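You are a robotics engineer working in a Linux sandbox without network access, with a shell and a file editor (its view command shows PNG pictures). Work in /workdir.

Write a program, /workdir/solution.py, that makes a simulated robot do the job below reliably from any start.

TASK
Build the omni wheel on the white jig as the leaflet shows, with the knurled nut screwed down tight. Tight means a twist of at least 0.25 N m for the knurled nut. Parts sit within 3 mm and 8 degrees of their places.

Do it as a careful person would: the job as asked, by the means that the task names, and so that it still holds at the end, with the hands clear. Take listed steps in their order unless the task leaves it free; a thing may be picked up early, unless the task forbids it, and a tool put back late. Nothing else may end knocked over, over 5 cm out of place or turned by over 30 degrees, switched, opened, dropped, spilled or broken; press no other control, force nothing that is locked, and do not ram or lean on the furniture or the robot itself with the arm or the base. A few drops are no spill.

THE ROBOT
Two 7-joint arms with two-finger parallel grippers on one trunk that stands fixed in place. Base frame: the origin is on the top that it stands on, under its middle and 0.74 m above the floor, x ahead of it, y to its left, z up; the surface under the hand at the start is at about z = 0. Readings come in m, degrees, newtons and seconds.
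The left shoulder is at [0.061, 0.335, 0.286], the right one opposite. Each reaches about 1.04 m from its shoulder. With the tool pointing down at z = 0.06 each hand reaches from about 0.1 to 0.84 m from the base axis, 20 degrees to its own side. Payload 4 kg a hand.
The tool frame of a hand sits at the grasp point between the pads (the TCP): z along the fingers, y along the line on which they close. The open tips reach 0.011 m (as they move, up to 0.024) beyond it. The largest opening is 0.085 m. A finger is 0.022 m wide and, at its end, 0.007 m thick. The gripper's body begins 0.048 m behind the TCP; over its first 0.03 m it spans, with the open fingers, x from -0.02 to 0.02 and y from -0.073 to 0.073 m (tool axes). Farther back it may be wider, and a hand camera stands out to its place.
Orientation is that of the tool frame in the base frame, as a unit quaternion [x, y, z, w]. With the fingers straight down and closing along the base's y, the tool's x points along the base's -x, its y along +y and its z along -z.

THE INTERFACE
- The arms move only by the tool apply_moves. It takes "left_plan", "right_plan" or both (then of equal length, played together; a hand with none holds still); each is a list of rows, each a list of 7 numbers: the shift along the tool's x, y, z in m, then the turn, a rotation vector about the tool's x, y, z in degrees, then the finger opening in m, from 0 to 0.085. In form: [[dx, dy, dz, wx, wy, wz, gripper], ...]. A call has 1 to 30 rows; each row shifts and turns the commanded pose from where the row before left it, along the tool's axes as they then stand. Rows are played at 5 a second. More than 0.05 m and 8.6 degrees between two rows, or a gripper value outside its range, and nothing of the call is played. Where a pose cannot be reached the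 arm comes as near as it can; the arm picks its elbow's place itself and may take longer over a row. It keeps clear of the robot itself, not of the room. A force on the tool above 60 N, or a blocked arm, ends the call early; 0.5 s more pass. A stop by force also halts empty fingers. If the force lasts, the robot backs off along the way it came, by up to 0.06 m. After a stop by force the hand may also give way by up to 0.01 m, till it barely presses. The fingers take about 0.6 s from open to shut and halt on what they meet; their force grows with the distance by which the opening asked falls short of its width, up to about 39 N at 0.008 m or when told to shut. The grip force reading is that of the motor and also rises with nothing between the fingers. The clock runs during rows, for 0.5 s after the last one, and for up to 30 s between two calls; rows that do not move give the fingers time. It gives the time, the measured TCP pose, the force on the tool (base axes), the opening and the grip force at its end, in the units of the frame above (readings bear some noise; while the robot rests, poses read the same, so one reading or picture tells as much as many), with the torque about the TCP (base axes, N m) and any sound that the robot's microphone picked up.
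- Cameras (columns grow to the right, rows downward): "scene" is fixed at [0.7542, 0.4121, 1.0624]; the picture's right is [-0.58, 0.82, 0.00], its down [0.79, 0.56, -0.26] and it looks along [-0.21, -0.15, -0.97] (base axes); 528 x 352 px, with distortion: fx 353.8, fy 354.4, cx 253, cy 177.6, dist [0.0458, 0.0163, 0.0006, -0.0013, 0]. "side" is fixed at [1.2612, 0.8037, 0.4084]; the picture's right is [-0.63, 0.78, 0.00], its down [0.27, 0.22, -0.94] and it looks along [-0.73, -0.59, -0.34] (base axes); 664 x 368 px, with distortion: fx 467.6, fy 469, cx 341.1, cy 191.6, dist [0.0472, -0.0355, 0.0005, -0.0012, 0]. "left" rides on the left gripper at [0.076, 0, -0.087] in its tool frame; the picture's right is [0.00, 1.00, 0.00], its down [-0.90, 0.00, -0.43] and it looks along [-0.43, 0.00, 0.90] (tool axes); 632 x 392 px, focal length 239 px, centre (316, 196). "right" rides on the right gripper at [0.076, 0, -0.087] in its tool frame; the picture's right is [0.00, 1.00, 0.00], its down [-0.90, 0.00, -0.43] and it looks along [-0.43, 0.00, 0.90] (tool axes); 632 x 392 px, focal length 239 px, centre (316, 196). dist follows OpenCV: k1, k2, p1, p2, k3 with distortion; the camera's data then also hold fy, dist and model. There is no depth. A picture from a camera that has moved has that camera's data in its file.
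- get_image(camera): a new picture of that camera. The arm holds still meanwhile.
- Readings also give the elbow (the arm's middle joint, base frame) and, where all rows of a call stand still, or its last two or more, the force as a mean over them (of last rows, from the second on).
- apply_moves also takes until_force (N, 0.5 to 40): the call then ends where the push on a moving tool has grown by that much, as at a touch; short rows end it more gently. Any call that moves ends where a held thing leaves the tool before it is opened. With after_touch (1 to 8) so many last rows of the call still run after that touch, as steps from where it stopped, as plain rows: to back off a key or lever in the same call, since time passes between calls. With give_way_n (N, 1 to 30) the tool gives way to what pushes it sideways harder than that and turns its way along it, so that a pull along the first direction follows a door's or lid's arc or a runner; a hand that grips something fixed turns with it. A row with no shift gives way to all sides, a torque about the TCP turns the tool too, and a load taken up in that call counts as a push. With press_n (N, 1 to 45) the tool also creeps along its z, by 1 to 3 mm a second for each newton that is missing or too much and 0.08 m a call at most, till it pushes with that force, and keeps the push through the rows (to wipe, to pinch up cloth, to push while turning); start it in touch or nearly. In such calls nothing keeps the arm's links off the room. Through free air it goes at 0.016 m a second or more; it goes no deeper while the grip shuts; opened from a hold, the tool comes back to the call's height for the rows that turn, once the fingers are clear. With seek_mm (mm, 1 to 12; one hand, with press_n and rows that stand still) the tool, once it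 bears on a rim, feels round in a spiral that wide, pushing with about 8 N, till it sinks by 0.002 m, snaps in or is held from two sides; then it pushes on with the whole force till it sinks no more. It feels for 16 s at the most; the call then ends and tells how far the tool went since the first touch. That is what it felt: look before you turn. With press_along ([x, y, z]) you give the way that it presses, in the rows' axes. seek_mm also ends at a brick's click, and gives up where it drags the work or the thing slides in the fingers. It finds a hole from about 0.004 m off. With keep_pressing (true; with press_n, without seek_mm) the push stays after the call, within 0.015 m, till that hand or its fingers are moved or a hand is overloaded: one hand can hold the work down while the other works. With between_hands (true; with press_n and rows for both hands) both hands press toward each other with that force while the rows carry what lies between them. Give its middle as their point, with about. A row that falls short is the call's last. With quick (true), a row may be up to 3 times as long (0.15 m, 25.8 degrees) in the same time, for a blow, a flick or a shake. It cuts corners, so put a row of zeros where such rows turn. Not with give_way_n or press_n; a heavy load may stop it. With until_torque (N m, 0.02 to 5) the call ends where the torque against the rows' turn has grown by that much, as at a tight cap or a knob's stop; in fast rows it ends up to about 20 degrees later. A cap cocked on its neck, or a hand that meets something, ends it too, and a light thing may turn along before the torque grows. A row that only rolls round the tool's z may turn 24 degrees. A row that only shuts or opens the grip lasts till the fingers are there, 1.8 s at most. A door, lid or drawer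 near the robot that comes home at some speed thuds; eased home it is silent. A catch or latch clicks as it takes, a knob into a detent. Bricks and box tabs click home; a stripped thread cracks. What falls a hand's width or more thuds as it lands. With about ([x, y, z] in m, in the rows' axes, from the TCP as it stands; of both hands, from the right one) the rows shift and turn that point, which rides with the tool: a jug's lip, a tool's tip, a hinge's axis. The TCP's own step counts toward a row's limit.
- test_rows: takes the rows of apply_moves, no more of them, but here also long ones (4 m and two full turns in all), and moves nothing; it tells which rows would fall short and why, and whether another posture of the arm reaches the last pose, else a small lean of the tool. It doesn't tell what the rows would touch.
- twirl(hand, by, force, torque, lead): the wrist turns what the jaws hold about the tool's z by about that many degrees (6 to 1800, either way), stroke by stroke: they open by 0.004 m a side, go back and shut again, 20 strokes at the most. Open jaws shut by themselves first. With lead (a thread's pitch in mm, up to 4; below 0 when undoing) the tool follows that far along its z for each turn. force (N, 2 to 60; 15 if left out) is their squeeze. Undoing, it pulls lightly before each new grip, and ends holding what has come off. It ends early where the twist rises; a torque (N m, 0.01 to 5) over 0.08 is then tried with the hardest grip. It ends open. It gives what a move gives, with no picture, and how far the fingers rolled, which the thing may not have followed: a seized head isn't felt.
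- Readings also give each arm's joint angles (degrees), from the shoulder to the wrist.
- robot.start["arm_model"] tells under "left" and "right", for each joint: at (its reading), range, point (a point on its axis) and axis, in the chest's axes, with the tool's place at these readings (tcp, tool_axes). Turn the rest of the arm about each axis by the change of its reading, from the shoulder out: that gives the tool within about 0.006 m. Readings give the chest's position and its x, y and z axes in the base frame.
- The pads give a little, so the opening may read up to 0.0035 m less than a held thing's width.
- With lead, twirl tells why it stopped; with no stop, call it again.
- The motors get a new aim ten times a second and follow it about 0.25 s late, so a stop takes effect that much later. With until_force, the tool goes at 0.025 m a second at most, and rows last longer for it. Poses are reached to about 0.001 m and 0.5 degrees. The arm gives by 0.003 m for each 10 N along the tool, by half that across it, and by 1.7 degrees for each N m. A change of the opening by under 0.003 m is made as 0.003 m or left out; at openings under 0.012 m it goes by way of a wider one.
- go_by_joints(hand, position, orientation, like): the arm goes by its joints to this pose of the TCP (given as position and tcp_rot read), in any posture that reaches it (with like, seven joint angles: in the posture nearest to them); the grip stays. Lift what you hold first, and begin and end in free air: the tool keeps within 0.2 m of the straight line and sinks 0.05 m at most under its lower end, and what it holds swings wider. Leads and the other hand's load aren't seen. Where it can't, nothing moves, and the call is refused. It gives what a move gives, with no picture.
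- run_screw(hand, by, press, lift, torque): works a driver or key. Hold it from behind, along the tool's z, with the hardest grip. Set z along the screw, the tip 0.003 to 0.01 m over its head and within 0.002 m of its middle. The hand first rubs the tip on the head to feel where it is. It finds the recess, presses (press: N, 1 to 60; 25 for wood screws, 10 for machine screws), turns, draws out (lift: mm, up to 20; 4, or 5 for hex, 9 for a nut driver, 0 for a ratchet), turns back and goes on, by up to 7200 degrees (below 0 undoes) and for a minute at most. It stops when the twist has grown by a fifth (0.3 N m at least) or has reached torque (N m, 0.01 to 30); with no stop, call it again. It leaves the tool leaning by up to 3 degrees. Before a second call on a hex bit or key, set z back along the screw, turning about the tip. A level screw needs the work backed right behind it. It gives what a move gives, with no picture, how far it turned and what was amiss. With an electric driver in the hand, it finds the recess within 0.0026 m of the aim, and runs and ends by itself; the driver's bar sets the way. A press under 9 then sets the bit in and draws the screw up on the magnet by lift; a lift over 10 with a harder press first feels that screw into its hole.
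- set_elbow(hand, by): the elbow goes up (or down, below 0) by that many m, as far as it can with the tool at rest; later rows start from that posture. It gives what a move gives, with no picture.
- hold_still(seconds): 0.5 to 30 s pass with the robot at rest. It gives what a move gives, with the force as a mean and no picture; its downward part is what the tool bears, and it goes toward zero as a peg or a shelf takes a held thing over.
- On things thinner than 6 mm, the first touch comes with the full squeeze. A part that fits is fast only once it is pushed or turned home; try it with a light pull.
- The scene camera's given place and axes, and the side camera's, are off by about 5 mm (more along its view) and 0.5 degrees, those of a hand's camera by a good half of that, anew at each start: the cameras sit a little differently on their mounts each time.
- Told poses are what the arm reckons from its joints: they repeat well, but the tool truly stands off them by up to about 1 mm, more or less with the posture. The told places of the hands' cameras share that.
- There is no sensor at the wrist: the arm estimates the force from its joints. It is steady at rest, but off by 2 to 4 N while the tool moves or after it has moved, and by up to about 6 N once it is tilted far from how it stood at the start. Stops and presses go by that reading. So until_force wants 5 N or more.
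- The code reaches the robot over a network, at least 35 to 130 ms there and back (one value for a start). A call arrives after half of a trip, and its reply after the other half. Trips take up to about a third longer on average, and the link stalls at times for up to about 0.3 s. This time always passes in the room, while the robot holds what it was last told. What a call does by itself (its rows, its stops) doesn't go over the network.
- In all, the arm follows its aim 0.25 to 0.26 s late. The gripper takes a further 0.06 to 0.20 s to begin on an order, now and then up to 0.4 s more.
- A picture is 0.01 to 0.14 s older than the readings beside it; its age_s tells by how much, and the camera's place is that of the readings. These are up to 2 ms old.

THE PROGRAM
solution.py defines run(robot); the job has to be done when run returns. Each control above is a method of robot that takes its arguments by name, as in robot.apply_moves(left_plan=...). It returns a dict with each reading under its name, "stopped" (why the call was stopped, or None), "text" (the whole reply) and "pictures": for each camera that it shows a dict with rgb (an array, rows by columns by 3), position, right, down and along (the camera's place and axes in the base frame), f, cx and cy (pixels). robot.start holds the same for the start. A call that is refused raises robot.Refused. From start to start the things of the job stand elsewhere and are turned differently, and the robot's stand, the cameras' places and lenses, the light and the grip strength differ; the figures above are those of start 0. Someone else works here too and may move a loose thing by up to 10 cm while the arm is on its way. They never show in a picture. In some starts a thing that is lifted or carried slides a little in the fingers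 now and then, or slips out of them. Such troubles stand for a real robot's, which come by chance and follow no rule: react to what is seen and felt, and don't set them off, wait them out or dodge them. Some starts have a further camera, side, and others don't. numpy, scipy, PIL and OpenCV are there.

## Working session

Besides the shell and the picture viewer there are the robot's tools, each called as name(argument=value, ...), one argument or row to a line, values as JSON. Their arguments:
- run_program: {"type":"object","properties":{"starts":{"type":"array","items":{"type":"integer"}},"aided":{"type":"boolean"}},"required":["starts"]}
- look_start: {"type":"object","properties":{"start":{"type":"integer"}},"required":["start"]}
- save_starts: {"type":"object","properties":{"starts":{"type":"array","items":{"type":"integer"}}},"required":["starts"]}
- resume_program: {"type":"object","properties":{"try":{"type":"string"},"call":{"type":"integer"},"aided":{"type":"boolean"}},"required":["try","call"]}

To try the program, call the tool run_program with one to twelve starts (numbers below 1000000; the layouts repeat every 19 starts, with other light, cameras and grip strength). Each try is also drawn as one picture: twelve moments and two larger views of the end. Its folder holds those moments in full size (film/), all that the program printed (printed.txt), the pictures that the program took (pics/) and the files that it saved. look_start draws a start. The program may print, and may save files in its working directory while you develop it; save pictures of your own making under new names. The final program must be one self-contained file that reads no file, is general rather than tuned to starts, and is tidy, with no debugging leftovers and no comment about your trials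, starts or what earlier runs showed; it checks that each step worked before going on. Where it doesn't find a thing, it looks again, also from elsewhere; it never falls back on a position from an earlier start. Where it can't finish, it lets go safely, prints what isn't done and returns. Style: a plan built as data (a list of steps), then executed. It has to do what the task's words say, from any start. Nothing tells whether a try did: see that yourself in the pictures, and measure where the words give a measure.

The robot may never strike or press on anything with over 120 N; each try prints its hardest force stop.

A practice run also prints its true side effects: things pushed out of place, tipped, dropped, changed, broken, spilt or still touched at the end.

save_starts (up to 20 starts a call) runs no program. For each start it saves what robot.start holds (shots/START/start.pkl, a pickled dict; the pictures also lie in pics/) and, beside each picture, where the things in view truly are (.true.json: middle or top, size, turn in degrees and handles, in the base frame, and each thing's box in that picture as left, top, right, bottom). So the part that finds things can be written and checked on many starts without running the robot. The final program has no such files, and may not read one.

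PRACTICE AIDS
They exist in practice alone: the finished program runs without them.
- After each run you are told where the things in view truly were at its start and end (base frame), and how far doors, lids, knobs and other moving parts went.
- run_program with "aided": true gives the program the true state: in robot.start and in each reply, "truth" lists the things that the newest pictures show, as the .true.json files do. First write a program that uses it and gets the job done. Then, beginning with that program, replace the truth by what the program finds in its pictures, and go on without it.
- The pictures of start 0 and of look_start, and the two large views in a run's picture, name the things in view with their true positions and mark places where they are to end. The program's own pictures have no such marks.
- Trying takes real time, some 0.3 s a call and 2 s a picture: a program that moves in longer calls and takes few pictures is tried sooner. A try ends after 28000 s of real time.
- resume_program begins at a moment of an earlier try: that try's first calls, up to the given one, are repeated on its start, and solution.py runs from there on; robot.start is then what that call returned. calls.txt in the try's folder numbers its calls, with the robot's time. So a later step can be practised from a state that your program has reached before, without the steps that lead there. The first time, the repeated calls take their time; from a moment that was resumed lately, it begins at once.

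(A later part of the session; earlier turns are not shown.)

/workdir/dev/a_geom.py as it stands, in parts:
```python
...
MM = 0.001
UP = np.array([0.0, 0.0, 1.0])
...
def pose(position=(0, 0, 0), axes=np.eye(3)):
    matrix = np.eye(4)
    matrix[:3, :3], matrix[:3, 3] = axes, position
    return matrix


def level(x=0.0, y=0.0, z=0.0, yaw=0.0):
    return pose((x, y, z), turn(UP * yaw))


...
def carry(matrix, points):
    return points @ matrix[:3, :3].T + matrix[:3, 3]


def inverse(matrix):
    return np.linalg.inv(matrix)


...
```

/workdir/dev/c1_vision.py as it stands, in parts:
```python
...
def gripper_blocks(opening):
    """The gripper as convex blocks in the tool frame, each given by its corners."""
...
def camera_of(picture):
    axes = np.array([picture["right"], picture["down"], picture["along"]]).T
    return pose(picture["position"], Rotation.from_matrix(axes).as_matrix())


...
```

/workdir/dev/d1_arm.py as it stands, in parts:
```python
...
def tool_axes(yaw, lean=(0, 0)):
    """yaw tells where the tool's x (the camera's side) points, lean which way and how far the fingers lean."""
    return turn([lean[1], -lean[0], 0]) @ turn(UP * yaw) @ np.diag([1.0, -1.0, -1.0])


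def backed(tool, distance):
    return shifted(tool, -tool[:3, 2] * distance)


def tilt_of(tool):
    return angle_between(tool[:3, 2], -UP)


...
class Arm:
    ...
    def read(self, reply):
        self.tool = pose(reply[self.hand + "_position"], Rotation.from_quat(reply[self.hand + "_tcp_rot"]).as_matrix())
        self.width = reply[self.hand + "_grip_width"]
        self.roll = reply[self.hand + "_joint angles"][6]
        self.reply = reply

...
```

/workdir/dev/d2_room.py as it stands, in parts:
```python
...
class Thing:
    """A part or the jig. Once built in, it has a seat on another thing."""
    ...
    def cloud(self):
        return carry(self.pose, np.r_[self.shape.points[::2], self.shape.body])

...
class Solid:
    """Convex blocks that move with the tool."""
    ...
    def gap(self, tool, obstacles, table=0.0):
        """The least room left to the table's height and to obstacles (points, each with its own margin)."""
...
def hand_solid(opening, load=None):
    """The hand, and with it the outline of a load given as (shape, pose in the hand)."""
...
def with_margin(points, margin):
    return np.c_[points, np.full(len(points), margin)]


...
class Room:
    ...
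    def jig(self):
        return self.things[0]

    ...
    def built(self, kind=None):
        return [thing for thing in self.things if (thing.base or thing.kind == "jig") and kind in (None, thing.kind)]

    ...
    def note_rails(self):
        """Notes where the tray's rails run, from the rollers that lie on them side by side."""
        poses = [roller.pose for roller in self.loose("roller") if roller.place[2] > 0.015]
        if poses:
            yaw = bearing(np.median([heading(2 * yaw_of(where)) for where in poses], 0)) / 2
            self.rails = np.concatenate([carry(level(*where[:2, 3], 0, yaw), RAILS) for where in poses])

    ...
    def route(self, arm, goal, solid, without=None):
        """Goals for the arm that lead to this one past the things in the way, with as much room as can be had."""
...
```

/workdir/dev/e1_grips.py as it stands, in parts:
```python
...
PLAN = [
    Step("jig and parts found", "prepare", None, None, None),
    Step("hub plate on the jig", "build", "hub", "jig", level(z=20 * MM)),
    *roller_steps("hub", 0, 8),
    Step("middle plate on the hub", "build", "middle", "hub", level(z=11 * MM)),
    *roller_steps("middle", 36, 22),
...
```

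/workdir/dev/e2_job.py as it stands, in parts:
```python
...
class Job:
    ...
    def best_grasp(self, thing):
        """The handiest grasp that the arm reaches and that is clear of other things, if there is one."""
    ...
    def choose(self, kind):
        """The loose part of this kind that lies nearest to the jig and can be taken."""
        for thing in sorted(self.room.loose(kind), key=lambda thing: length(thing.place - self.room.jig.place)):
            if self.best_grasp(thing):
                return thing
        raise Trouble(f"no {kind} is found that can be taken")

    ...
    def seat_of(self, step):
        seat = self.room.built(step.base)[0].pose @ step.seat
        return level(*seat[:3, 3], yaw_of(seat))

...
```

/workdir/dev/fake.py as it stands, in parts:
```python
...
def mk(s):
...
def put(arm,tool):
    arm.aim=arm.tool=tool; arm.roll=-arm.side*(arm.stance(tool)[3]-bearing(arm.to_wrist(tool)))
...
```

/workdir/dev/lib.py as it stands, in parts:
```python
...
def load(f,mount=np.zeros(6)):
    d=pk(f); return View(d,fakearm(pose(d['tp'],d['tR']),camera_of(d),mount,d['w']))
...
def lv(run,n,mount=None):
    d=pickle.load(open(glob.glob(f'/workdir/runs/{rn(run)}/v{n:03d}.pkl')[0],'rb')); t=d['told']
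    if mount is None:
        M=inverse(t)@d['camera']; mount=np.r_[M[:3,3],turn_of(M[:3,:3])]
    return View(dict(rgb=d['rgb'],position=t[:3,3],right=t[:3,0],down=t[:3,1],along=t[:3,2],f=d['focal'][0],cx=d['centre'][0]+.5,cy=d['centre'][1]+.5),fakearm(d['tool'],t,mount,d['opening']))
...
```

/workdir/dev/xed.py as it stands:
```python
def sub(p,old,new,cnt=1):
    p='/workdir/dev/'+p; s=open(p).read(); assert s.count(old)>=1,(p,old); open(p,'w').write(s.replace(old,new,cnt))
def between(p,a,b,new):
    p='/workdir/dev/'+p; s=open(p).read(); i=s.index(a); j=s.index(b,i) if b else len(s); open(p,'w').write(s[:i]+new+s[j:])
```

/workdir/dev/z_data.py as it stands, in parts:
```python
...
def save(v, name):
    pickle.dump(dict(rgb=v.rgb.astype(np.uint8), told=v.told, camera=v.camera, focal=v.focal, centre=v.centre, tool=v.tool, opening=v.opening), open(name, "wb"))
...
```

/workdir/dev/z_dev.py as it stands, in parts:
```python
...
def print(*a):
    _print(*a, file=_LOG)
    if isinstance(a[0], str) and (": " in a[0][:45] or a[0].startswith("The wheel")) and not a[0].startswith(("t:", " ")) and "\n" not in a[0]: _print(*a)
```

run_program(
  starts=[412,402,407],
)

```text
start 412: the program ran to its end; ended at 215 s after 108 calls; force stops 0; side effects: none; picture: runs/031_start412/film.png
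truly, at the start (base frame, m): hub plate middle [0.559, 0.294, 0.031], turned -67.0 degrees; middle plate middle [0.752, 0.318, 0.013], turned 147.0 degrees; cover plate middle [0.95, 0.169, 0.004], turned -29.0 degrees; thrust washer middle [0.542, 0.12, 0.004], turned 124.0 degrees; wheel roller middle [0.365, 0.259, 0.018], turned 180.0 degrees; wheel roller middle [0.312, 0.259, 0.018], turned 180.0 degrees; wheel roller middle [0.261, 0.259, 0.018], turned 180.0 degrees; wheel roller middle [0.208, 0.259, 0.018], turned 180.0 degrees; wheel roller middle [0.156, 0.259, 0.018], turned 180.0 degrees; wheel roller middle [0.365, 0.175, 0.018], turned 180.0 degrees; wheel roller middle [0.312, 0.175, 0.018], turned 180.0 degrees; wheel roller middle [0.261, 0.175, 0.018], turned 180.0 degrees; wheel roller middle [0.208, 0.175, 0.018], turned 180.0 degrees; wheel roller middle [0.156, 0.175, 0.018], turned 180.0 degrees; knurled nut middle [0.788, -0.059, 0.007], turned 102.0 degrees; leaflet middle [0.494, -0.047, 0.133], turned -173.0 degrees
truly, at the end (base frame, m): hub plate middle [0.559, 0.294, 0.031], turned -67.0 degrees; middle plate middle [0.752, 0.318, 0.013], turned 147.0 degrees; cover plate middle [0.95, 0.169, 0.004], turned -29.0 degrees; thrust washer middle [0.542, 0.12, 0.004], turned 124.0 degrees; wheel roller middle [0.365, 0.259, 0.018], turned 180.0 degrees; wheel roller middle [0.312, 0.259, 0.018], turned 180.0 degrees; wheel roller middle [0.261, 0.259, 0.018], turned 180.0 degrees; wheel roller middle [0.208, 0.259, 0.018], turned 180.0 degrees; wheel roller middle [0.156, 0.259, 0.018], turned 180.0 degrees; wheel roller middle [0.365, 0.175, 0.018], turned 180.0 degrees; wheel roller middle [0.312, 0.175, 0.018], turned 180.0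 degrees; wheel roller middle [0.261, 0.175, 0.018], turned 180.0 degrees; wheel roller middle [0.208, 0.175, 0.018], turned 180.0 degrees; wheel roller middle [0.156, 0.175, 0.018], turned 180.0 degrees; knurled nut middle [0.294, 0.349, 0.007], turned 114.0 degrees; leaflet middle [0.494, -0.047, 0.133], turned -173.0 degrees

start 402: the program ran to its end; ended at 159 s after 102 calls; force stops 0; side effects: none; picture: runs/031_start402/film.png
truly, at the start (base frame, m): hub plate middle [0.237, -0.143, 0.031], turned 112.0 degrees; middle plate middle [0.488, -0.077, 0.013], turned -155.0 degrees; cover plate middle [0.252, -0.309, 0.004], turned -82.0 degrees; thrust washer middle [0.461, -0.293, 0.004], turned 56.0 degrees; wheel roller middle [0.636, -0.259, 0.018], turned 0.0 degrees; wheel roller middle [0.689, -0.259, 0.018], turned 0.0 degrees; wheel roller middle [0.74, -0.259, 0.018], turned 0.0 degrees; wheel roller middle [0.793, -0.259, 0.018], turned 0.0 degrees; wheel roller middle [0.845, -0.259, 0.018], turned 0.0 degrees; wheel roller middle [0.636, -0.175, 0.018], turned 0.0 degrees; wheel roller middle [0.689, -0.175, 0.018], turned 0.0 degrees; wheel roller middle [0.74, -0.175, 0.018], turned 0.0 degrees; wheel roller middle [0.793, -0.175, 0.018], turned 0.0 degrees; wheel roller middle [0.845, -0.175, 0.018], turned 0.0 degrees; knurled nut middle [0.077, -0.169, 0.007], turned -2.0 degrees; leaflet middle [0.514, 0.158, 0.133], turned -1.0 degrees
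truly, at the end (base frame, m): hub plate middle [0.231, -0.138, 0.031], turned 112.0 degrees; middle plate middle [0.488, -0.077, 0.013], turned -155.0 degrees; cover plate middle [0.252, -0.309, 0.004], turned -82.0 degrees; thrust washer middle [0.461, -0.293, 0.004], turned 56.0 degrees; wheel roller middle [0.636, -0.259, 0.018], turned 0.0 degrees; wheel roller middle [0.689, -0.259, 0.018], turned 0.0 degrees; wheel roller middle [0.74, -0.259, 0.018], turned 0.0 degrees; wheel roller middle [0.793, -0.259, 0.018], turned 0.0 degrees; wheel roller middle [0.845, -0.259, 0.018], turned 0.0 degrees; wheel roller middle [0.636, -0.175, 0.018], turned 0.0 degrees; wheel roller middle [0.689, -0.175, 0.018], turned 0.0 degrees; wheel roller middle [0.74, -0.175, 0.018], turned 0.0 degrees; wheel roller middle [0.793, -0.175, 0.018], turned 0.0 degrees; wheel roller middle [0.845, -0.175, 0.018], turned 0.0 degrees; knurled nut middle [0.145, -0.065, 0.007], turned -13.0 degrees; leaflet middle [0.514, 0.158, 0.133], turned -1.0 degrees

start 407: the program ran to its end; ended at 154 s after 103 calls; force stops 0; side effects: none; picture: runs/031_start407/film.png
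truly, at the start (base frame, m): hub plate middle [0.666, 0.258, 0.031], turned 35.0 degrees; middle plate middle [0.538, 0.073, 0.013], turned 142.0 degrees; cover plate middle [0.913, 0.211, 0.004], turned -101.0 degrees; thrust washer middle [0.818, 0.07, 0.004], turned 13.0 degrees; wheel roller middle [0.365, 0.259, 0.018], turned 180.0 degrees; wheel roller middle [0.312, 0.259, 0.018], turned 180.0 degrees; wheel roller middle [0.261, 0.259, 0.018], turned 180.0 degrees; wheel roller middle [0.208, 0.259, 0.018], turned 180.0 degrees; wheel roller middle [0.156, 0.259, 0.018], turned 180.0 degrees; wheel roller middle [0.365, 0.175, 0.018], turned 180.0 degrees; wheel roller middle [0.312, 0.175, 0.018], turned 180.0 degrees; wheel roller middle [0.261, 0.175, 0.018], turned 180.0 degrees; wheel roller middle [0.208, 0.175, 0.018], turned 180.0 degrees; wheel roller middle [0.156, 0.175, 0.018], turned 180.0 degrees; knurled nut middle [0.721, 0.081, 0.007], turned -114.0 degrees; leaflet middle [0.58, -0.179, 0.133], turned -168.0 degrees
truly, at the end (base frame, m): hub plate middle [0.666, 0.258, 0.031], turned 35.0 degrees; middle plate middle [0.538, 0.073, 0.013], turned 142.0 degrees; cover plate middle [0.913, 0.211, 0.004], turned -101.0 degrees; thrust washer middle [0.818, 0.07, 0.004], turned 13.0 degrees; wheel roller middle [0.365, 0.259, 0.018], turned 180.0 degrees; wheel roller middle [0.312, 0.259, 0.018], turned 180.0 degrees; wheel roller middle [0.261, 0.259, 0.018], turned 180.0 degrees; wheel roller middle [0.208, 0.259, 0.018], turned 180.0 degrees; wheel roller middle [0.156, 0.259, 0.018], turned 180.0 degrees; wheel roller middle [0.365, 0.175, 0.018], turned 180.0 degrees; wheel roller middle [0.312, 0.175, 0.018], turned 180.0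 degrees; wheel roller middle [0.261, 0.175, 0.018], turned 180.0 degrees; wheel roller middle [0.208, 0.175, 0.018], turned 180.0 degrees; wheel roller middle [0.156, 0.175, 0.018], turned 180.0 degrees; knurled nut middle [0.4, 0.116, 0.007], turned -110.0 degrees; leaflet middle [0.58, -0.179, 0.133], turned -168.0 degrees
held upright 138.4
```

```bash
cd /workdir; for s in 412 402 407; do echo == $s; sed -n '/^mount/,$p' runs/031_start$s/log.txt | grep -v "down 0.008\|lower [0-9]* .*zzz\|lower [73] \| id \|^leaflet\|wide" | cut -c1-175; done
```

```text
== 412
mount [ 1.33 -0.6   5.98  0.07  0.07 -0.28] [505.13 201.79   0.01] 36.0347318999328
survey [] [('roller', 311, 174, 18, 2), ('roller', 260, 175, 18, 0), ('roller', 311, 258, 18, -2), ('roller', 364, 174, 18, -3), ('roller', 260, 261, 18, 0), ('roller', 207, 1
trouble: there is no free way
survey [] [('roller', 312, 175, 18, -2), ('roller', 261, 175, 18, -1), ('roller', 365, 259, 18, 0), ('roller', 365, 175, 18, 3), ('roller', 207, 175, 18, 2), ('roller', 311, 2
  v13 measure nut [788.2 -59.1   0.1] yaw 0.0 d [-0.5  0.8  0.1  0.   0.   0. ] q 0.56 n 143
    down 0.0  err [-0.1  0.3  0.1] F [1.7, 0.5, -1.5] w 0.0543 g 0.1 t 95.1 
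    gripped nut (45, 1) err [0.1 0.4 0.3] F [1.0, 0.5, -1.7] w 0.0381 g 26.7 t 96.5 [  4  80 -36  40  -8  44  75]
  v14 held nut [699.3 129.2  40.9] yaw 10.3 d [ 0.9 -0.2 -0.6 -0.   0.5  0.2] q 0.56 n 119
    lower 0  err [0.1 0.3 1.1] F [0.7, 1.1, -0.7] w 0.0381 g 26.9 t 110.1 
    let go nut  err [ 0.1  0.4 -0. ] F [1.0, -0.2, -1.6] w 0.0483 g 0.0 t 111.3 [-23  68 -43  85 -10  19  83]
  v15 measure nut [700.2 130.2  -0.1] yaw 10.7 d [ 0.2  0.1 -0.1  0.   0.   0. ] q 0.52 n 141
    down 0.0  err [-0.5  0.3  0.5] F [0.4, 1.5, -0.5] w 0.0543 g 0.1 t 120.8 
    gripped nut (0, 0) err [-0.6  0.3  0.5] F [0.0, 0.3, -0.6] w 0.0381 g 26.3 t 122.7 [15 66 -6 48  6 67 45]
  v16 heldU nut [700.6 128.4  56.8] yaw 10.3 d [ 0.7  0.4 -2.8  0.2 -5.1 -0. ] q 0.35 n 179
      SLID
  v16 held nut [699.9 130.2  39.4] yaw 10.3 d [-0.5  0.2  0.4 -0.1 -0.  -0. ] q 0.65 n 102
  v17 held nut [699.5 145.8  39.1] yaw 11.6 d [-0.5  0.2  0.4 -0.1 -0.  -0. ] q 0.65 n 102
    lower 0  err [-0.1 -0.1 -0.3] F [-0.6, 0.8, -2.1] w 0.0381 g 27.3 t 132.8 
    let go nut  err [-0.1 -0.  -0.1] F [-0.2, 1.3, -0.7] w 0.0483 g 0.1 t 134.0 [14 65 -6 49  6 66 45]
FLIP on purpose
    down 0.0  err [-0.   0.3  0.1] F [1.5, 0.8, -3.0] w 0.0543 g 0.0 t 143.1 
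    gripped nut (63, 2) err [-0.   0.3 -0. ] F [2.5, 0.7, -2.9] w 0.0375 g 26.5 t 144.5 [-39  88 -61  88  -6  15 101]
    lower 0  err [ 0.  -0.3  2. ] F [-1.0, -0.2, 3.6] w 0.0375 g 26.6 t 158.7 
    let go nut  err [ 0.  -0.3  1.9] F [-0.9, 0.2, -1.2] w 0.0481 g 0.0 t 160.3 [18 55  4 98 18 68 16]
survey [] [('roller', 207, 174, 18, -2), ('roller', 261, 174, 18, 0), ('roller', 364, 258, 18, -2), ('roller', 311, 174, 18, 1), ('roller', 260, 260, 18, 0), ('roller', 311, 2
NOW RIGHT IT
  v21 measure nut [344.7 387.9   0. ] yaw 0.0 d [ 0.2 -0.5  0.   0.   0.   0. ] q 0.51 n 140
    down 0.0  err [ 0.3 -0.6 -0.6] F [-0.4, 0.7, -0.5] w 0.054 g 0.1 t 192.7 
    gripped nut (0, 0) err [ 0.4 -0.6 -0.4] F [-0.1, 0.1, -1.0] w 0.0 g 19.5 t 194.7 [-10  32   1 135  -3  13 -76]
trouble: the fingers didn't close on the nut
survey [] [('nut', 294, 349, 0, 0), ('roller', 364, 258, 18, -1), ('roller', 312, 175, 18, 2), ('roller', 207, 175, 18, 2), ('roller', 261, 175, 18, -1), ('roller', 261, 260, 
== 402
mount [-4.5  -4.06 -1.32  0.03 -0.15  0.31] [ 494.98 -201.47    0.  ] 0.07807466545235607
survey [] [('nut', 77, -170, 0, 0), ('washer', 461, -293, 0, 0), ('roller', 739, -174, 18, 4), ('roller', 635, -174, 18, 3), ('roller', 688, -174, 18, 178), ('cover', 252, -30
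  v10 measure nut [  77.1 -168.9    0. ] yaw 0.0 d [-0.2  0.9  0.   0.   0.   0. ] q 0.52 n 147
    down 0.0  err [-0.1  0.2 -0.1] F [-1.3, 1.1, 0.6] w 0.0541 g 0.0 t 44.0 
    gripped nut (15, 1) err [0.  0.3 0. ] F [-0.9, 1.3, 1.0] w 0.037 g 33.9 t 45.2 [ 78  32  -3 144   0  19  -6]
  v11 held nut [144.3 -65.1  38.7] yaw -11.6 d [-0.6 -0.1  1.1 -0.   0.5  0. ] q 0.63 n 112
    lower 0  err [ 0.2 -0.1  0.6] F [-0.4, 0.3, -0.4] w 0.037 g 33.1 t 55.3 
    let go nut  err [ 0.  -0.1  0.3] F [-0.4, 0.5, 0.0] w 0.0472 g 0.2 t 56.4 [ 70  37   0 122  -3  37  -3]
  v12 measure nut [145.8 -64.6  -0. ] yaw -11.7 d [ 0.7  0.6 -0.   0.   0.   0. ] q 0.58 n 137
    down 0.0  err [-0.2  0.1 -0.1] F [-0.1, 0.1, 0.2] w 0.0545 g 0.0 t 64.0 
    gripped nut (0, 0) err [-0.2  0.1  0. ] F [-1.0, -0.1, 0.8] w 0.037 g 33.7 t 65.4 [ 72  31   1 138  -2  11  -8]
  v13 heldU nut [145.7 -65.6  56. ] yaw -12.0 d [-1.  -0.2 -2.  -0.3  1.1  0. ] q 0.34 n 182
      SLID
  v13 held nut [146.3 -65.1  39.2] yaw -12.0 d [-0.4  0.2  0.7  0.7 -0.5  0. ] q 0.61 n 101
  v14 held nut [144.6 -65.2  38.8] yaw -11.5 d [-0.4  0.2  0.7  0.7 -0.5  0. ] q 0.61 n 101
    lower 0  err [-0.3 -0.1 -0.3] F [-1.5, -0.1, -1.6] w 0.037 g 33.8 t 74.7 
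    let go nut  err [-0.2 -0.  -0.2] F [-1.7, 0.0, -0.4] w 0.0472 g 0.0 t 75.9 [ 75  31   2 138   0  10  -9]
FLIP on purpose
trouble: the fingers met something beside the nut
survey [] [('washer', 461, -293, 0, 0), ('roller', 739, -173, 18, 178), ('roller', 635, -260, 18, -2), ('nut', 145, -66, 0, 0), ('roller', 688, -174, 18, 178), ('roller', 688,
  v18 measure nut [144.7 -65.    0. ] yaw 0.0 d [-0.7  0.6  0.   0.   0.   0. ] q 0.46 n 137
    down 0.0  err [ 0.   0.1 -0.4] F [-1.4, -0.2, -0.5] w 0.0541 g 0.1 t 112.1 
    gripped nut (0, 0) err [ 0.2  0.3 -0.4] F [-1.1, -0.6, -0.4] w 0.0373 g 33.6 t 113.5 [  46   37  -36  137   62   24 -166]
  v19 heldU nut [144.2 -64.5  56.3] yaw -0.1 d [-0.5  0.2 -2.   0.1 -0.8  0. ] q 0.25 n 181
  v19 held nut [144.6 -64.5  39.7] yaw -0.1 d [-0.2  0.1  0.4  0.2  1.2 -0. ] q 0.48 n 98
  v20 held nut [145.3 -65.6  39.1] yaw -0.1 d [-0.2  0.   0.4  0.2  1.2 -0. ] q 0.45 n 98
    lower 0  err [-0.1  0.2  0.2] F [-1.3, 0.8, -0.7] w 0.0373 g 33.4 t 123.3 
    let go nut  err [0.1 0.1 0.1] F [-1.3, 0.7, 0.1] w 0.0472 g 0.1 t 124.5 [  49   35  -29  137   53   19 -156]
FLIP on purpose
trouble: the fingers met something beside the nut
survey [] [('washer', 461, -293, 0, 0), ('roller', 739, -174, 18, 178), ('nut', 146, -66, 0, 0), ('roller', 635, -174, 18, 3), ('roller', 688, -174, 18, 179), ('roller', 792, 
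== 407
mount [ 1.17  0.87 -4.42  0.22 -0.23  0.2 ] [505.21 202.08  -0.  ] 35.961901983201194
survey [] [('nut', 721, 81, 0, 0), ('roller', 260, 261, 18, 0), ('roller', 311, 261, 18, -1), ('roller', 364, 261, 18, 1), ('roller', 207, 261, 18, -1), ('roller', 311, 175, 1
  v10 measure nut [720.9  81.2   0. ] yaw 0.0 d [0.1 0.3 0.  0.  0.  0. ] q 0.62 n 141
    down 0.0  err [-0.3 -0.4  0.6] F [0.9, -0.6, -1.1] w 0.0532 g 0.1 t 43.3 
    gripped nut (3, 1) err [-0.2 -0.2 -0.2] F [0.8, -1.2, -0.1] w 0.0377 g 31.2 t 44.7 [ 16  72 -13  34  10  74  67]
  v11 held nut [699.1 100.4  41. ] yaw 1.0 d [-0.1  0.6 -0.6 -0.  -0.1 -0. ] q 0.74 n 103
    lower 0  err [-0.1 -0.1 -0.3] F [1.5, -0.1, -0.2] w 0.0377 g 31.5 t 54.4 
    let go nut  err [-0.2 -0.1 -0.2] F [1.0, 0.0, 0.5] w 0.048 g 0.1 t 55.6 [ 14  67 -13  46  10  67  66]
  v12 measure nut [699.8  99.7   0. ] yaw 0.8 d [-0.2 -0.3  0.   0.   0.   0. ] q 0.66 n 141
    down 0.0  err [-0.3  0.4  0.2] F [1.5, -1.2, 0.0] w 0.054 g 0.1 t 63.1 
    gripped nut (0, 0) err [0.1 0.2 0.7] F [1.0, -1.6, 1.3] w 0.0377 g 31.5 t 64.5 [ 16  68 -12  44  12  70  64]
  v13 heldU nut [699.8  97.4  56.3] yaw 0.9 d [ 1.6  0.6 -2.1 -0.  -2.6  0. ] q 0.43 n 182
      SLID
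  v13 held nut [699.7  99.9  39.5] yaw 0.9 d [-0.6  0.6  0.5  0.2  0.1 -0. ] q 0.71 n 102
  v14 held nut [699.7  99.9  39.4] yaw 0.9 d [-0.5  0.7  0.4  0.2  0.2 -0. ] q 0.71 n 102
    lower 0  err [-0.   0.1 -0.1] F [0.7, -0.4, -1.3] w 0.0377 g 31.3 t 74.6 
    let go nut  err [-0.   0.1  0. ] F [0.6, -0.5, -0.6] w 0.048 g 0.0 t 75.8 [ 16  68 -12  43  11  70  64]
FLIP on purpose
    down 0.0  err [-0.  -0.1  0.1] F [2.3, -0.5, 2.2] w 0.054 g 0.0 t 85.2 
    gripped nut (63, 2) err [-0.1  0.   0.1] F [1.5, -0.4, 1.3] w 0.0372 g 31.3 t 86.8 [-26  78 -47 104  25 -28  45]
    lower 0  err [ 0.2 -0.2  1.8] F [-0.4, 0.0, 2.2] w 0.0372 g 31.4 t 100.1 
    let go nut  err [-0.  -0.4  0.2] F [0.3, -1.3, -0.6] w 0.0476 g 0.7 t 101.3 [47 69  9 60  5 94 18]
survey [] [('roller', 261, 261, 18, 0), ('roller', 364, 261, 18, 179), ('roller', 312, 261, 18, 0), ('roller', 208, 261, 18, -1), ('roller', 312, 178, 18, 177), ('roller', 364
NOW RIGHT IT
  v18 measure nut [386.4 123.5   0. ] yaw 0.0 d [0.3 0.1 0.  0.  0.  0. ] q 0.63 n 143
    down 0.0  err [ 0.1 -0.1 -0.2] F [0.7, -1.9, 1.3] w 0.0532 g 0.1 t 134.2 
    gripped nut (0, 0) err [ 0.  -0.1  0.2] F [1.5, -1.9, 0.8] w 0.0377 g 31.6 t 136.0 [ 18  39 -19 118  27  28 -28]
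  v19 heldU nut [385.2 124.7  54.2] yaw 0.1 d [-1.3  0.1  0.  -1.   2.8  0. ] q 0.44 n 188
  v19 held nut [386.5 123.6  40.1] yaw 0.1 d [ 0.3  0.3 -0.1  0.2 -1.4  0. ] q 0.68 n 103
HELD UPRIGHT
  v20 held nut [399.9 115.3  39.6] yaw 0.1 d [ 0.2  0.3  0.1  0.2 -1.4  0. ] q 0.67 n 102
    lower 0  err [0.1 0.7 0.2] F [-0.2, -1.2, -1.0] w 0.0377 g 31.9 t 145.7 
    let go nut  err [-0.1  0.4  0.1] F [-0.1, -1.2, -0.2] w 0.0476 g 0.0 t 147.0 [ 17  40 -20 116  29  27 -30]
```

```bash
cd /workdir; sed -n '/FLIP on purpose/,/survey/p' runs/031_start402/log.txt | cut -c1-170; grep -n "" runs/031_start402/calls.txt | sed -n '50,64p'; ls runs/031_start402/film
```

```text
FLIP on purpose
    down 0.008  err [ 2.  -1.1  5.2] F [2.3, -2.0, 17.4] w 0.0541 g 0.1 t 84.1 
trouble: the fingers met something beside the nut
leaflet 0.9064636826515198 [0.515 0.162 0.   ] 0.0
     id [('washer', 0.9), ('nut', 0.44)]
     id [('washer', 0.58), ('nut', 0.67)]
     id [('middle', 0.31), ('middle', 0.64)]
survey [] [('washer', 461, -293, 0, 0), ('roller', 739, -173, 18, 178), ('roller', 635, -260, 18, -2), ('nut', 145, -66, 0, 0), ('roller', 688, -174, 18, 178), ('roller',
FLIP on purpose
    down 0.008  err [ 1.5 -0.3  2.4] F [1.0, -1.2, 7.3] w 0.0531 g 0.0 t 135.2 
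trouble: the fingers met something beside the nut
leaflet 0.9100584983825684 [0.515 0.162 0.   ] 0.0
     id [('washer', 0.9), ('nut', 0.45)]
     id [('washer', 0.55), ('nut', 0.66)]
     id [('middle', 0.3), ('middle', 0.64)]
survey [] [('washer', 461, -293, 0, 0), ('roller', 739, -174, 18, 178), ('nut', 146, -66, 0, 0), ('roller', 635, -174, 18, 3), ('roller', 688, -174, 18, 179), ('roller', 
50:50 72.8 s apply_moves
51:51 73.8 s apply_moves
52:52 74.7 s apply_moves
53:53 75.9 s apply_moves
54:54 77.2 s apply_moves
55:55 78.4 s apply_moves
56:56 81.7 s apply_moves
57:57 81.8 s get_image
58:58 82.8 s apply_moves
59:59 84.1 s apply_moves
60:60 85.4 s apply_moves
61:61 87.2 s apply_moves
62:62 93.8 s apply_moves
63:63 95.0 s apply_moves
64:64 95.1 s get_image
00_0s.png
01_19s.png
02_40s.png
03_52s.png
04_63s.png
05_76s.png
06_82s.png
07_94s.png
08_108s.png
09_121s.png
10_145s.png
11_159s.png
```

View /workdir/runs/031_start402/film.png

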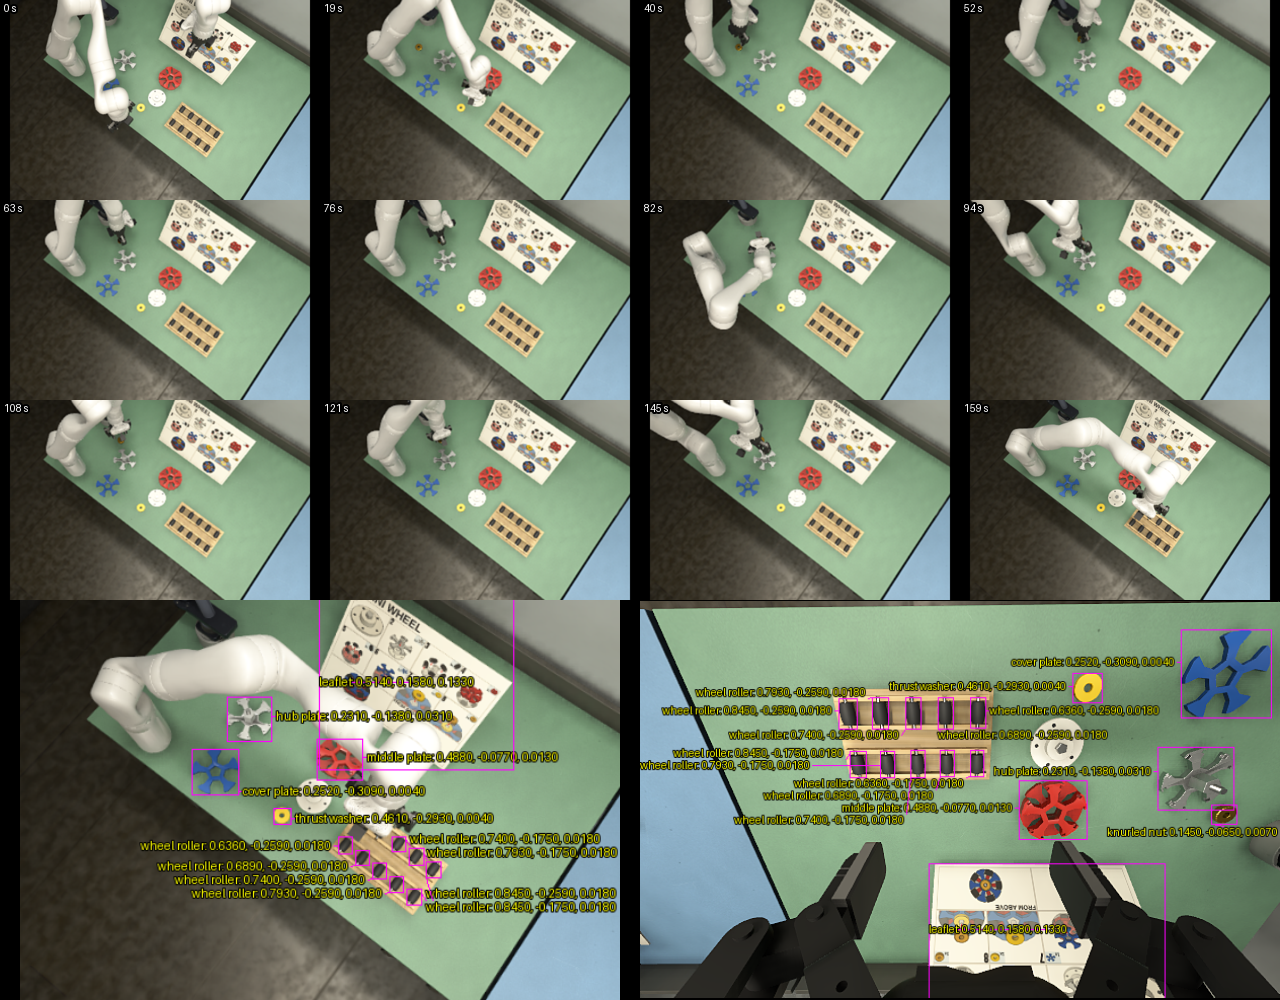

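```bash
cd /workdir; python3 - <<'E'
from PIL import Image
import glob
ims=[]
for f,box in (('runs/031_start402/film/06_82s.png',None),('runs/031_start402/film/08_108s.png',None)):
    im=Image.open(f); print(im.size); w,h=im.size
    ims.append(im.crop((int(w*.1),0,int(w*.55),int(h*.7))).resize((700,int(700*h*.7/(w*.45))),Image.LANCZOS))
im=Image.open('start0/pics/000_side.png'); print(im.size)
s=im.resize((1400,int(1400*im.size[1]/im.size[0])),Image.LANCZOS)
W=Image.new('RGB',(1400,ims[0].size[1]+s.size[1])); W.paste(ims[0],(0,0)); W.paste(ims[1],(700,0)); W.paste(s,(0,ims[0].size[1])); W.save('/tmp/m.png')
E
```

```text
(640, 400)
(640, 400)
(664, 368)
```

View /tmp/m.png

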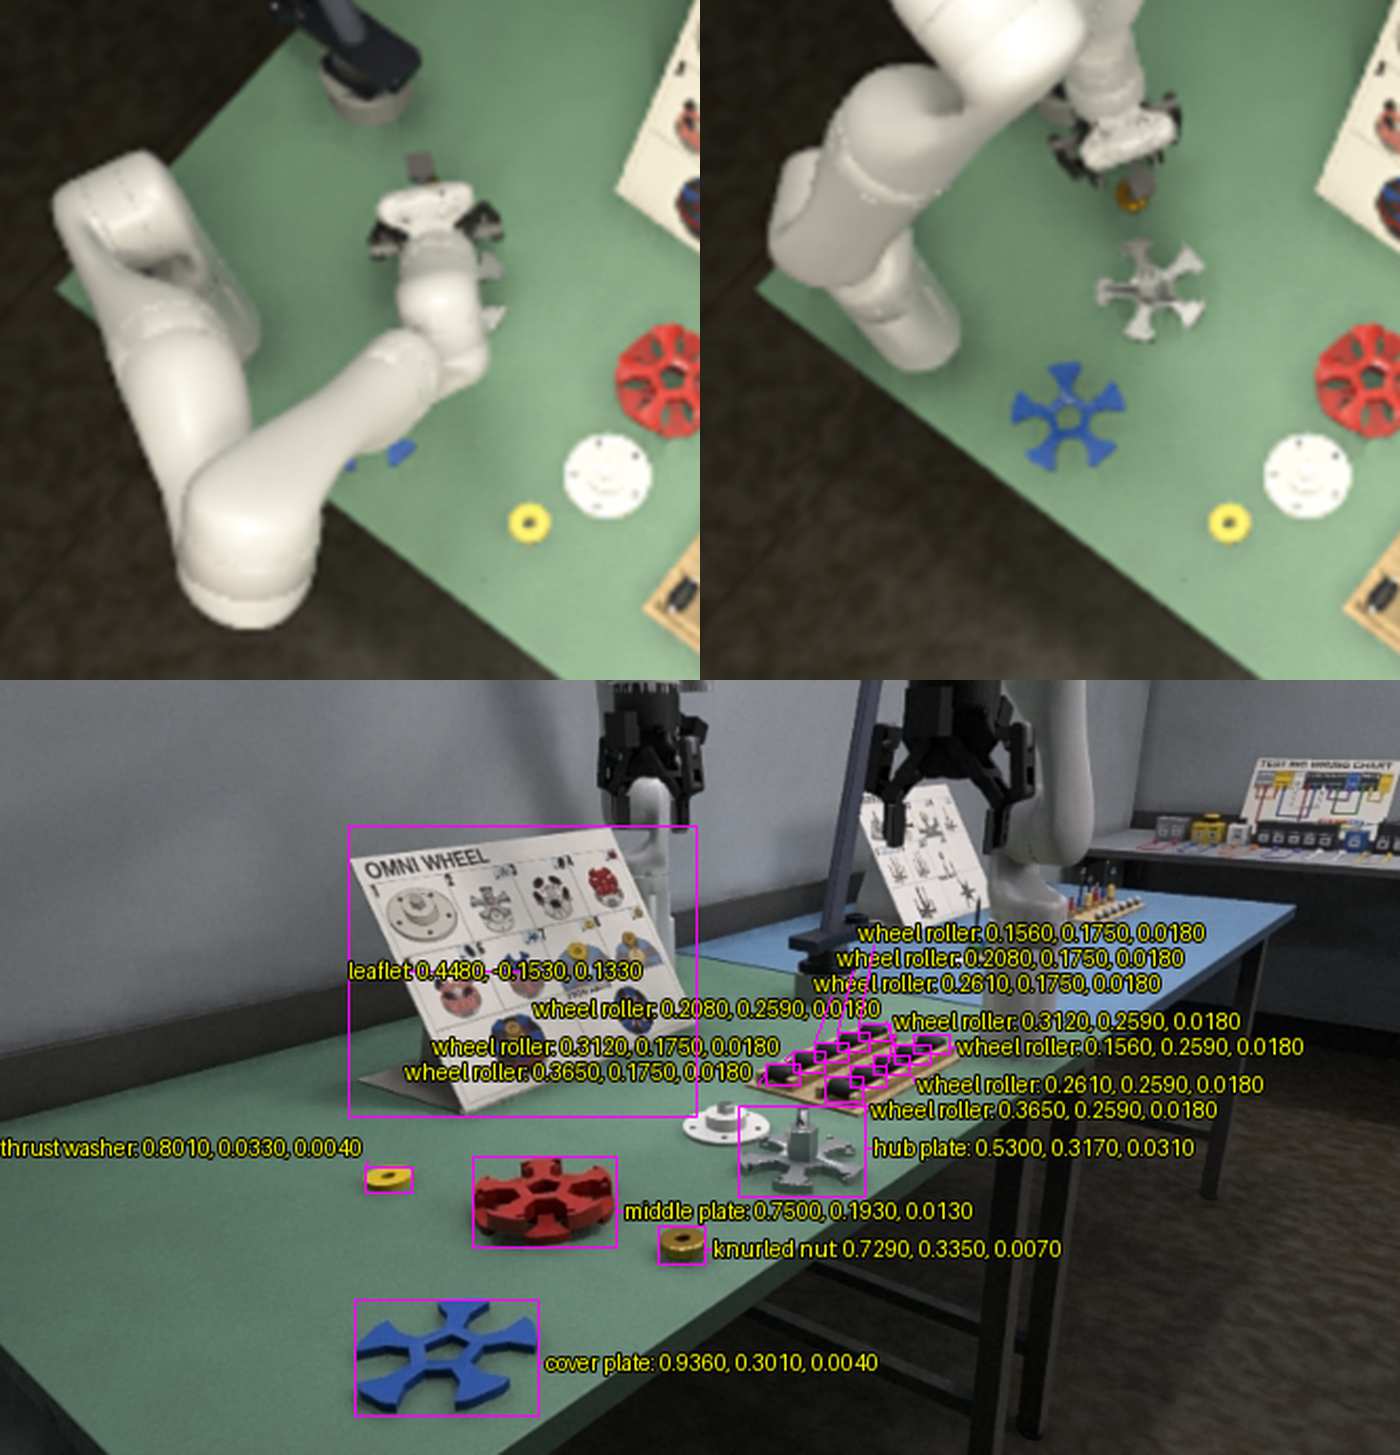

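```bash
cd /workdir; ls runs/031_start402/pics | tr '\n' ' '; python3 - <<'E'
exec(open('/workdir/dev/lib.py').read())
v=lv('031_start402',13); C=inverse(v.tool)@v.told
for f in sorted(glob.glob('/workdir/runs/031_start402/pics/*right.json')):
    d=json.load(open(f))
    try: T=camera_of(d)@inverse(C)
    except Exception as e: print(f,d.keys()); break
    if tilt_of(T)>30:
        T=backed(T,-0.06+0.012); hub=Thing('hub',level(0.237,-0.143,0,112))
        pts=carry(inverse(T),hub.cloud()); print(f,round(tilt_of(T)),T[:3,3].round(3),'stud top in tool',(carry(inverse(T),np.array([0.237,-0.143,0.062]))*1000).round(), 'post top',(carry(inverse(T),np.array([0.237,-0.143,0.042]))*1000).round(), hand_solid(0.054).gap(T,with_margin(hub.cloud(),0)))
E
```

```text
000_left.json 000_left.png 000_right.json 000_right.png 000_scene.json 000_scene.png 000_side.json 000_side.png 005_right.json 005_right.png 007_right.json 007_right.png 009_right.json 009_right.png 012_right.json 012_right.png 014_right.json 014_right.png 016_right.json 016_right.png 019_right.json 019_right.png 021_right.json 021_right.png 023_right.json 023_right.png 026_right.json 026_right.png 035_right.json 035_right.png 046_right.json 046_right.png 054_right.json 054_right.png 057_right.json 057_right.png 068_right.json 068_right.png 077_right.json 077_right.png 079_right.json 079_right.png 082_right.json 082_right.png 085_right.json 085_right.png 093_right.json 093_right.png 095_right.json 095_right.png 106_right.json 106_right.png 114_right.json 114_right.png 116_right.json 116_right.png 118_right.json 118_right.png /workdir/runs/031_start402/pics/068_right.json 45 [ 0.157 -0.075  0.035] stud top in tool [-56.   2. -93.] post top [-70.   2. -79.] 0.007001125856246709
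/workdir/runs/031_start402/pics/106_right.json 42 [ 0.156 -0.075  0.036] stud top in tool [-61.  10. -89.] post top [-75.  10. -74.] 0.012287104032037352
```

```bash
cd /workdir; cat dev/fake.py; ls shots | tr '\n' ' '
```

```text
# dry run of the planner without a robot, from saved lookouts or truth
import sys; sys.path.insert(0,'dev')
from t17 import *
class R: pass
def mk(s):
    r=R(); r.start=pickle.load(open(f'shots/{s}/start.pkl','rb')); T=truth(s); job=Job(r); room=job.room
    room.things=[Thing('jig',level(*T[-1][1][:2],0,0))]
    for k,c,yaw in T[:-1]:
        if k=='leaflet':
            face=box((-0.21,0.21),(0,0),(0,0.265),0.01); face[:,1]=face[:,2]*0.135/0.265
            room.leaflet=carry(level(*c[:2],0,yaw)@level(0,-0.0965),np.r_[face,box((-0.21,0.21),(0.135,0.193),(0,0.2),0.02)])
        else: room.things.append(Thing(k,level(*c[:2],0.018*(k=='roller'),yaw)))
    P=np.array([t.place for t in room.loose('roller')])
    room.tray=box((P[:,0].min()-0.025,P[:,0].max()+0.025),(P[:,1].min()-0.03,P[:,1].max()+0.03),(0.008,0.02),0.008)
    X=COARSE.points; free=(np.abs(X[...,1])<0.38)&(X[...,0]>-0.08)&(X[...,0]<1.08)
    for Q in (room.tray,room.leaflet,ROBOT_POSTS):
        i=np.round((Q[:,:2]-[-0.2,-0.5])/0.005).astype(int); m=np.zeros(free.shape,np.uint8); m[i[:,1],i[:,0]]=1; free&=cv2.dilate(m,np.ones((4,4)))==0
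    room.space=COARSE.room_in(free)
    return job
def put(arm,tool):
    arm.aim=arm.tool=tool; arm.roll=-arm.side*(arm.stance(tool)[3]-bearing(arm.to_wrist(tool)))
if __name__=='__main__':
  for s in range(19):
    job=mk(s); t=time.time(); out=[]; arm=job.arm
    for k in ('hub','middle','cover','washer','nut'):
        put(arm,pose(job.room.jig.place+UP*0.11,tool_axes(0)))
        th=job.room.loose(k)[0]; g=job.best_grasp(th); out.append((k,g and g.tilt,g and g.hold.width))
        if g is not None:
            try: out.append(len(job.room.route(job.arm,backed(g.tool,0.06),hand_solid(0.07))))
            except Trouble as e: out.append('NOWAY')
    print(s,out,'%.1fs'%(time.time()-t))
0 1 10 11 12 13 14 15 16 17 18 2 3 4 5 6 7 8 9 
```

```bash
cd /workdir; head -12 dev/t17.py; cd dev; cat > /tmp/e.py <<'E'
from xed import *
between('d2_room.py','@functools.lru_cache(maxsize=None)\ndef bare_hand','def hand_solid','''@functools.lru_cache(maxsize=None)
def bare_hand(opening):
    upper_parts = [((30, 100), (-30, 30), (-125, -72)),  # camera
                   ((30, 80), (-47, 47), (-200, -135)),  # the wrist's own camera
                   ((-14, 14), (-70, 70), (-112, -74)),  # knuckles
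                   ((-56, 45), (-45, 45), (-350, -85))]  # wrist
    return Solid(gripper_blocks(opening) + [box(*ranges, step=1000) * MM for ranges in upper_parts])


''')
E
PYTHONPATH=. python3 /tmp/e.py; cd ..; cat > dev/t42.py <<'E'
import sys; sys.path.insert(0,'dev')
exec(open('/workdir/dev/lib.py').read())
NAMES={'hub plate':'hub','middle plate':'middle','cover plate':'cover','thrust washer':'washer','knurled nut':'nut','wheel roller':'roller','leaflet':'leaflet'}
import t17
truth=t17.truth
src=open('/workdir/dev/fake.py').read(); exec(src[src.index('class R'):src.index("if __name__")])
new=bare_hand
@functools.lru_cache(None)
def old(opening):
    camera, wrist = box((0.03, 0.1), (-0.03, 0.03), (-0.125, -0.072), 1), box((-0.045, 0.045), (-0.045, 0.045), (-0.35, -0.085), 1)
    return Solid(gripper_blocks(opening) + [camera, wrist])
for s in range(19):
    res=[]
    for bare_hand in (old,new):
        job=mk(s); arm=job.arm; out=[]; room=job.room; room.note_rails()
        for step in PLAN:
            if not step.kind: continue
            put(arm,pose(room.jig.place+UP*0.13,tool_axes(0)))
            try:
                th=job.choose(step.kind); g=job.best_grasp(th); out.append((round(tilt_of(g.tool)),g.awkward))
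                room.route(arm,backed(g.tool,0.06),hand_solid(g.opening))
            except Trouble as e: out.append(str(e)); continue
            th.base=room.built(step.base)[0]; th.seat=step.seat; th.pose=job.seat_of(step)
        res.append(out)
    print(s,'same' if res[0]==res[1] else [(k,a,b) for k,(a,b) in enumerate(zip(*res)) if a!=b],[o for o in res[1] if isinstance(o,str)])
E
time python3 dev/t42.py
```

```text
import sys; sys.path.insert(0,'dev')
from lib import *
K={"hub plate": "hub", "middle plate": "middle", "cover plate": "cover", "thrust washer": "washer", "knurled nut": "nut", "wheel roller": "roller","leaflet":"leaflet"}
def truth(s):
    T=[]
    for f in glob.glob(f'shots/{s}/pics/*.true.json'):
        for t in json.load(open(f))['things']:
            if t['name'] in K and t['centre'] not in [u[1] for u in T]: T.append((K[t['name']],t['centre'],t['yaw']))
    R=np.array([t[1] for t in T if t[0]=='roller']); side=np.sign(R[0,1])
    return T+[('jig',[R[:, 0].max() + 0.138 if side > 0 else R[:, 0].min() - 0.138,0.2*side,0],0)]
def views(s):
    st=pickle.load(open(f'shots/{s}/start.pkl','rb')); V={}
0 same []
1 same []
2 same []
3 same []
4 same []
5 same []
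6 same []
7 same []
8 same []
9 same []
10 same []
11 same []
12 same []
13 same []
14 same []
15 same []
16 same []
17 same []
18 same []
real	2m26.840s
user	2m19.488s
sys	0m1.980s
```

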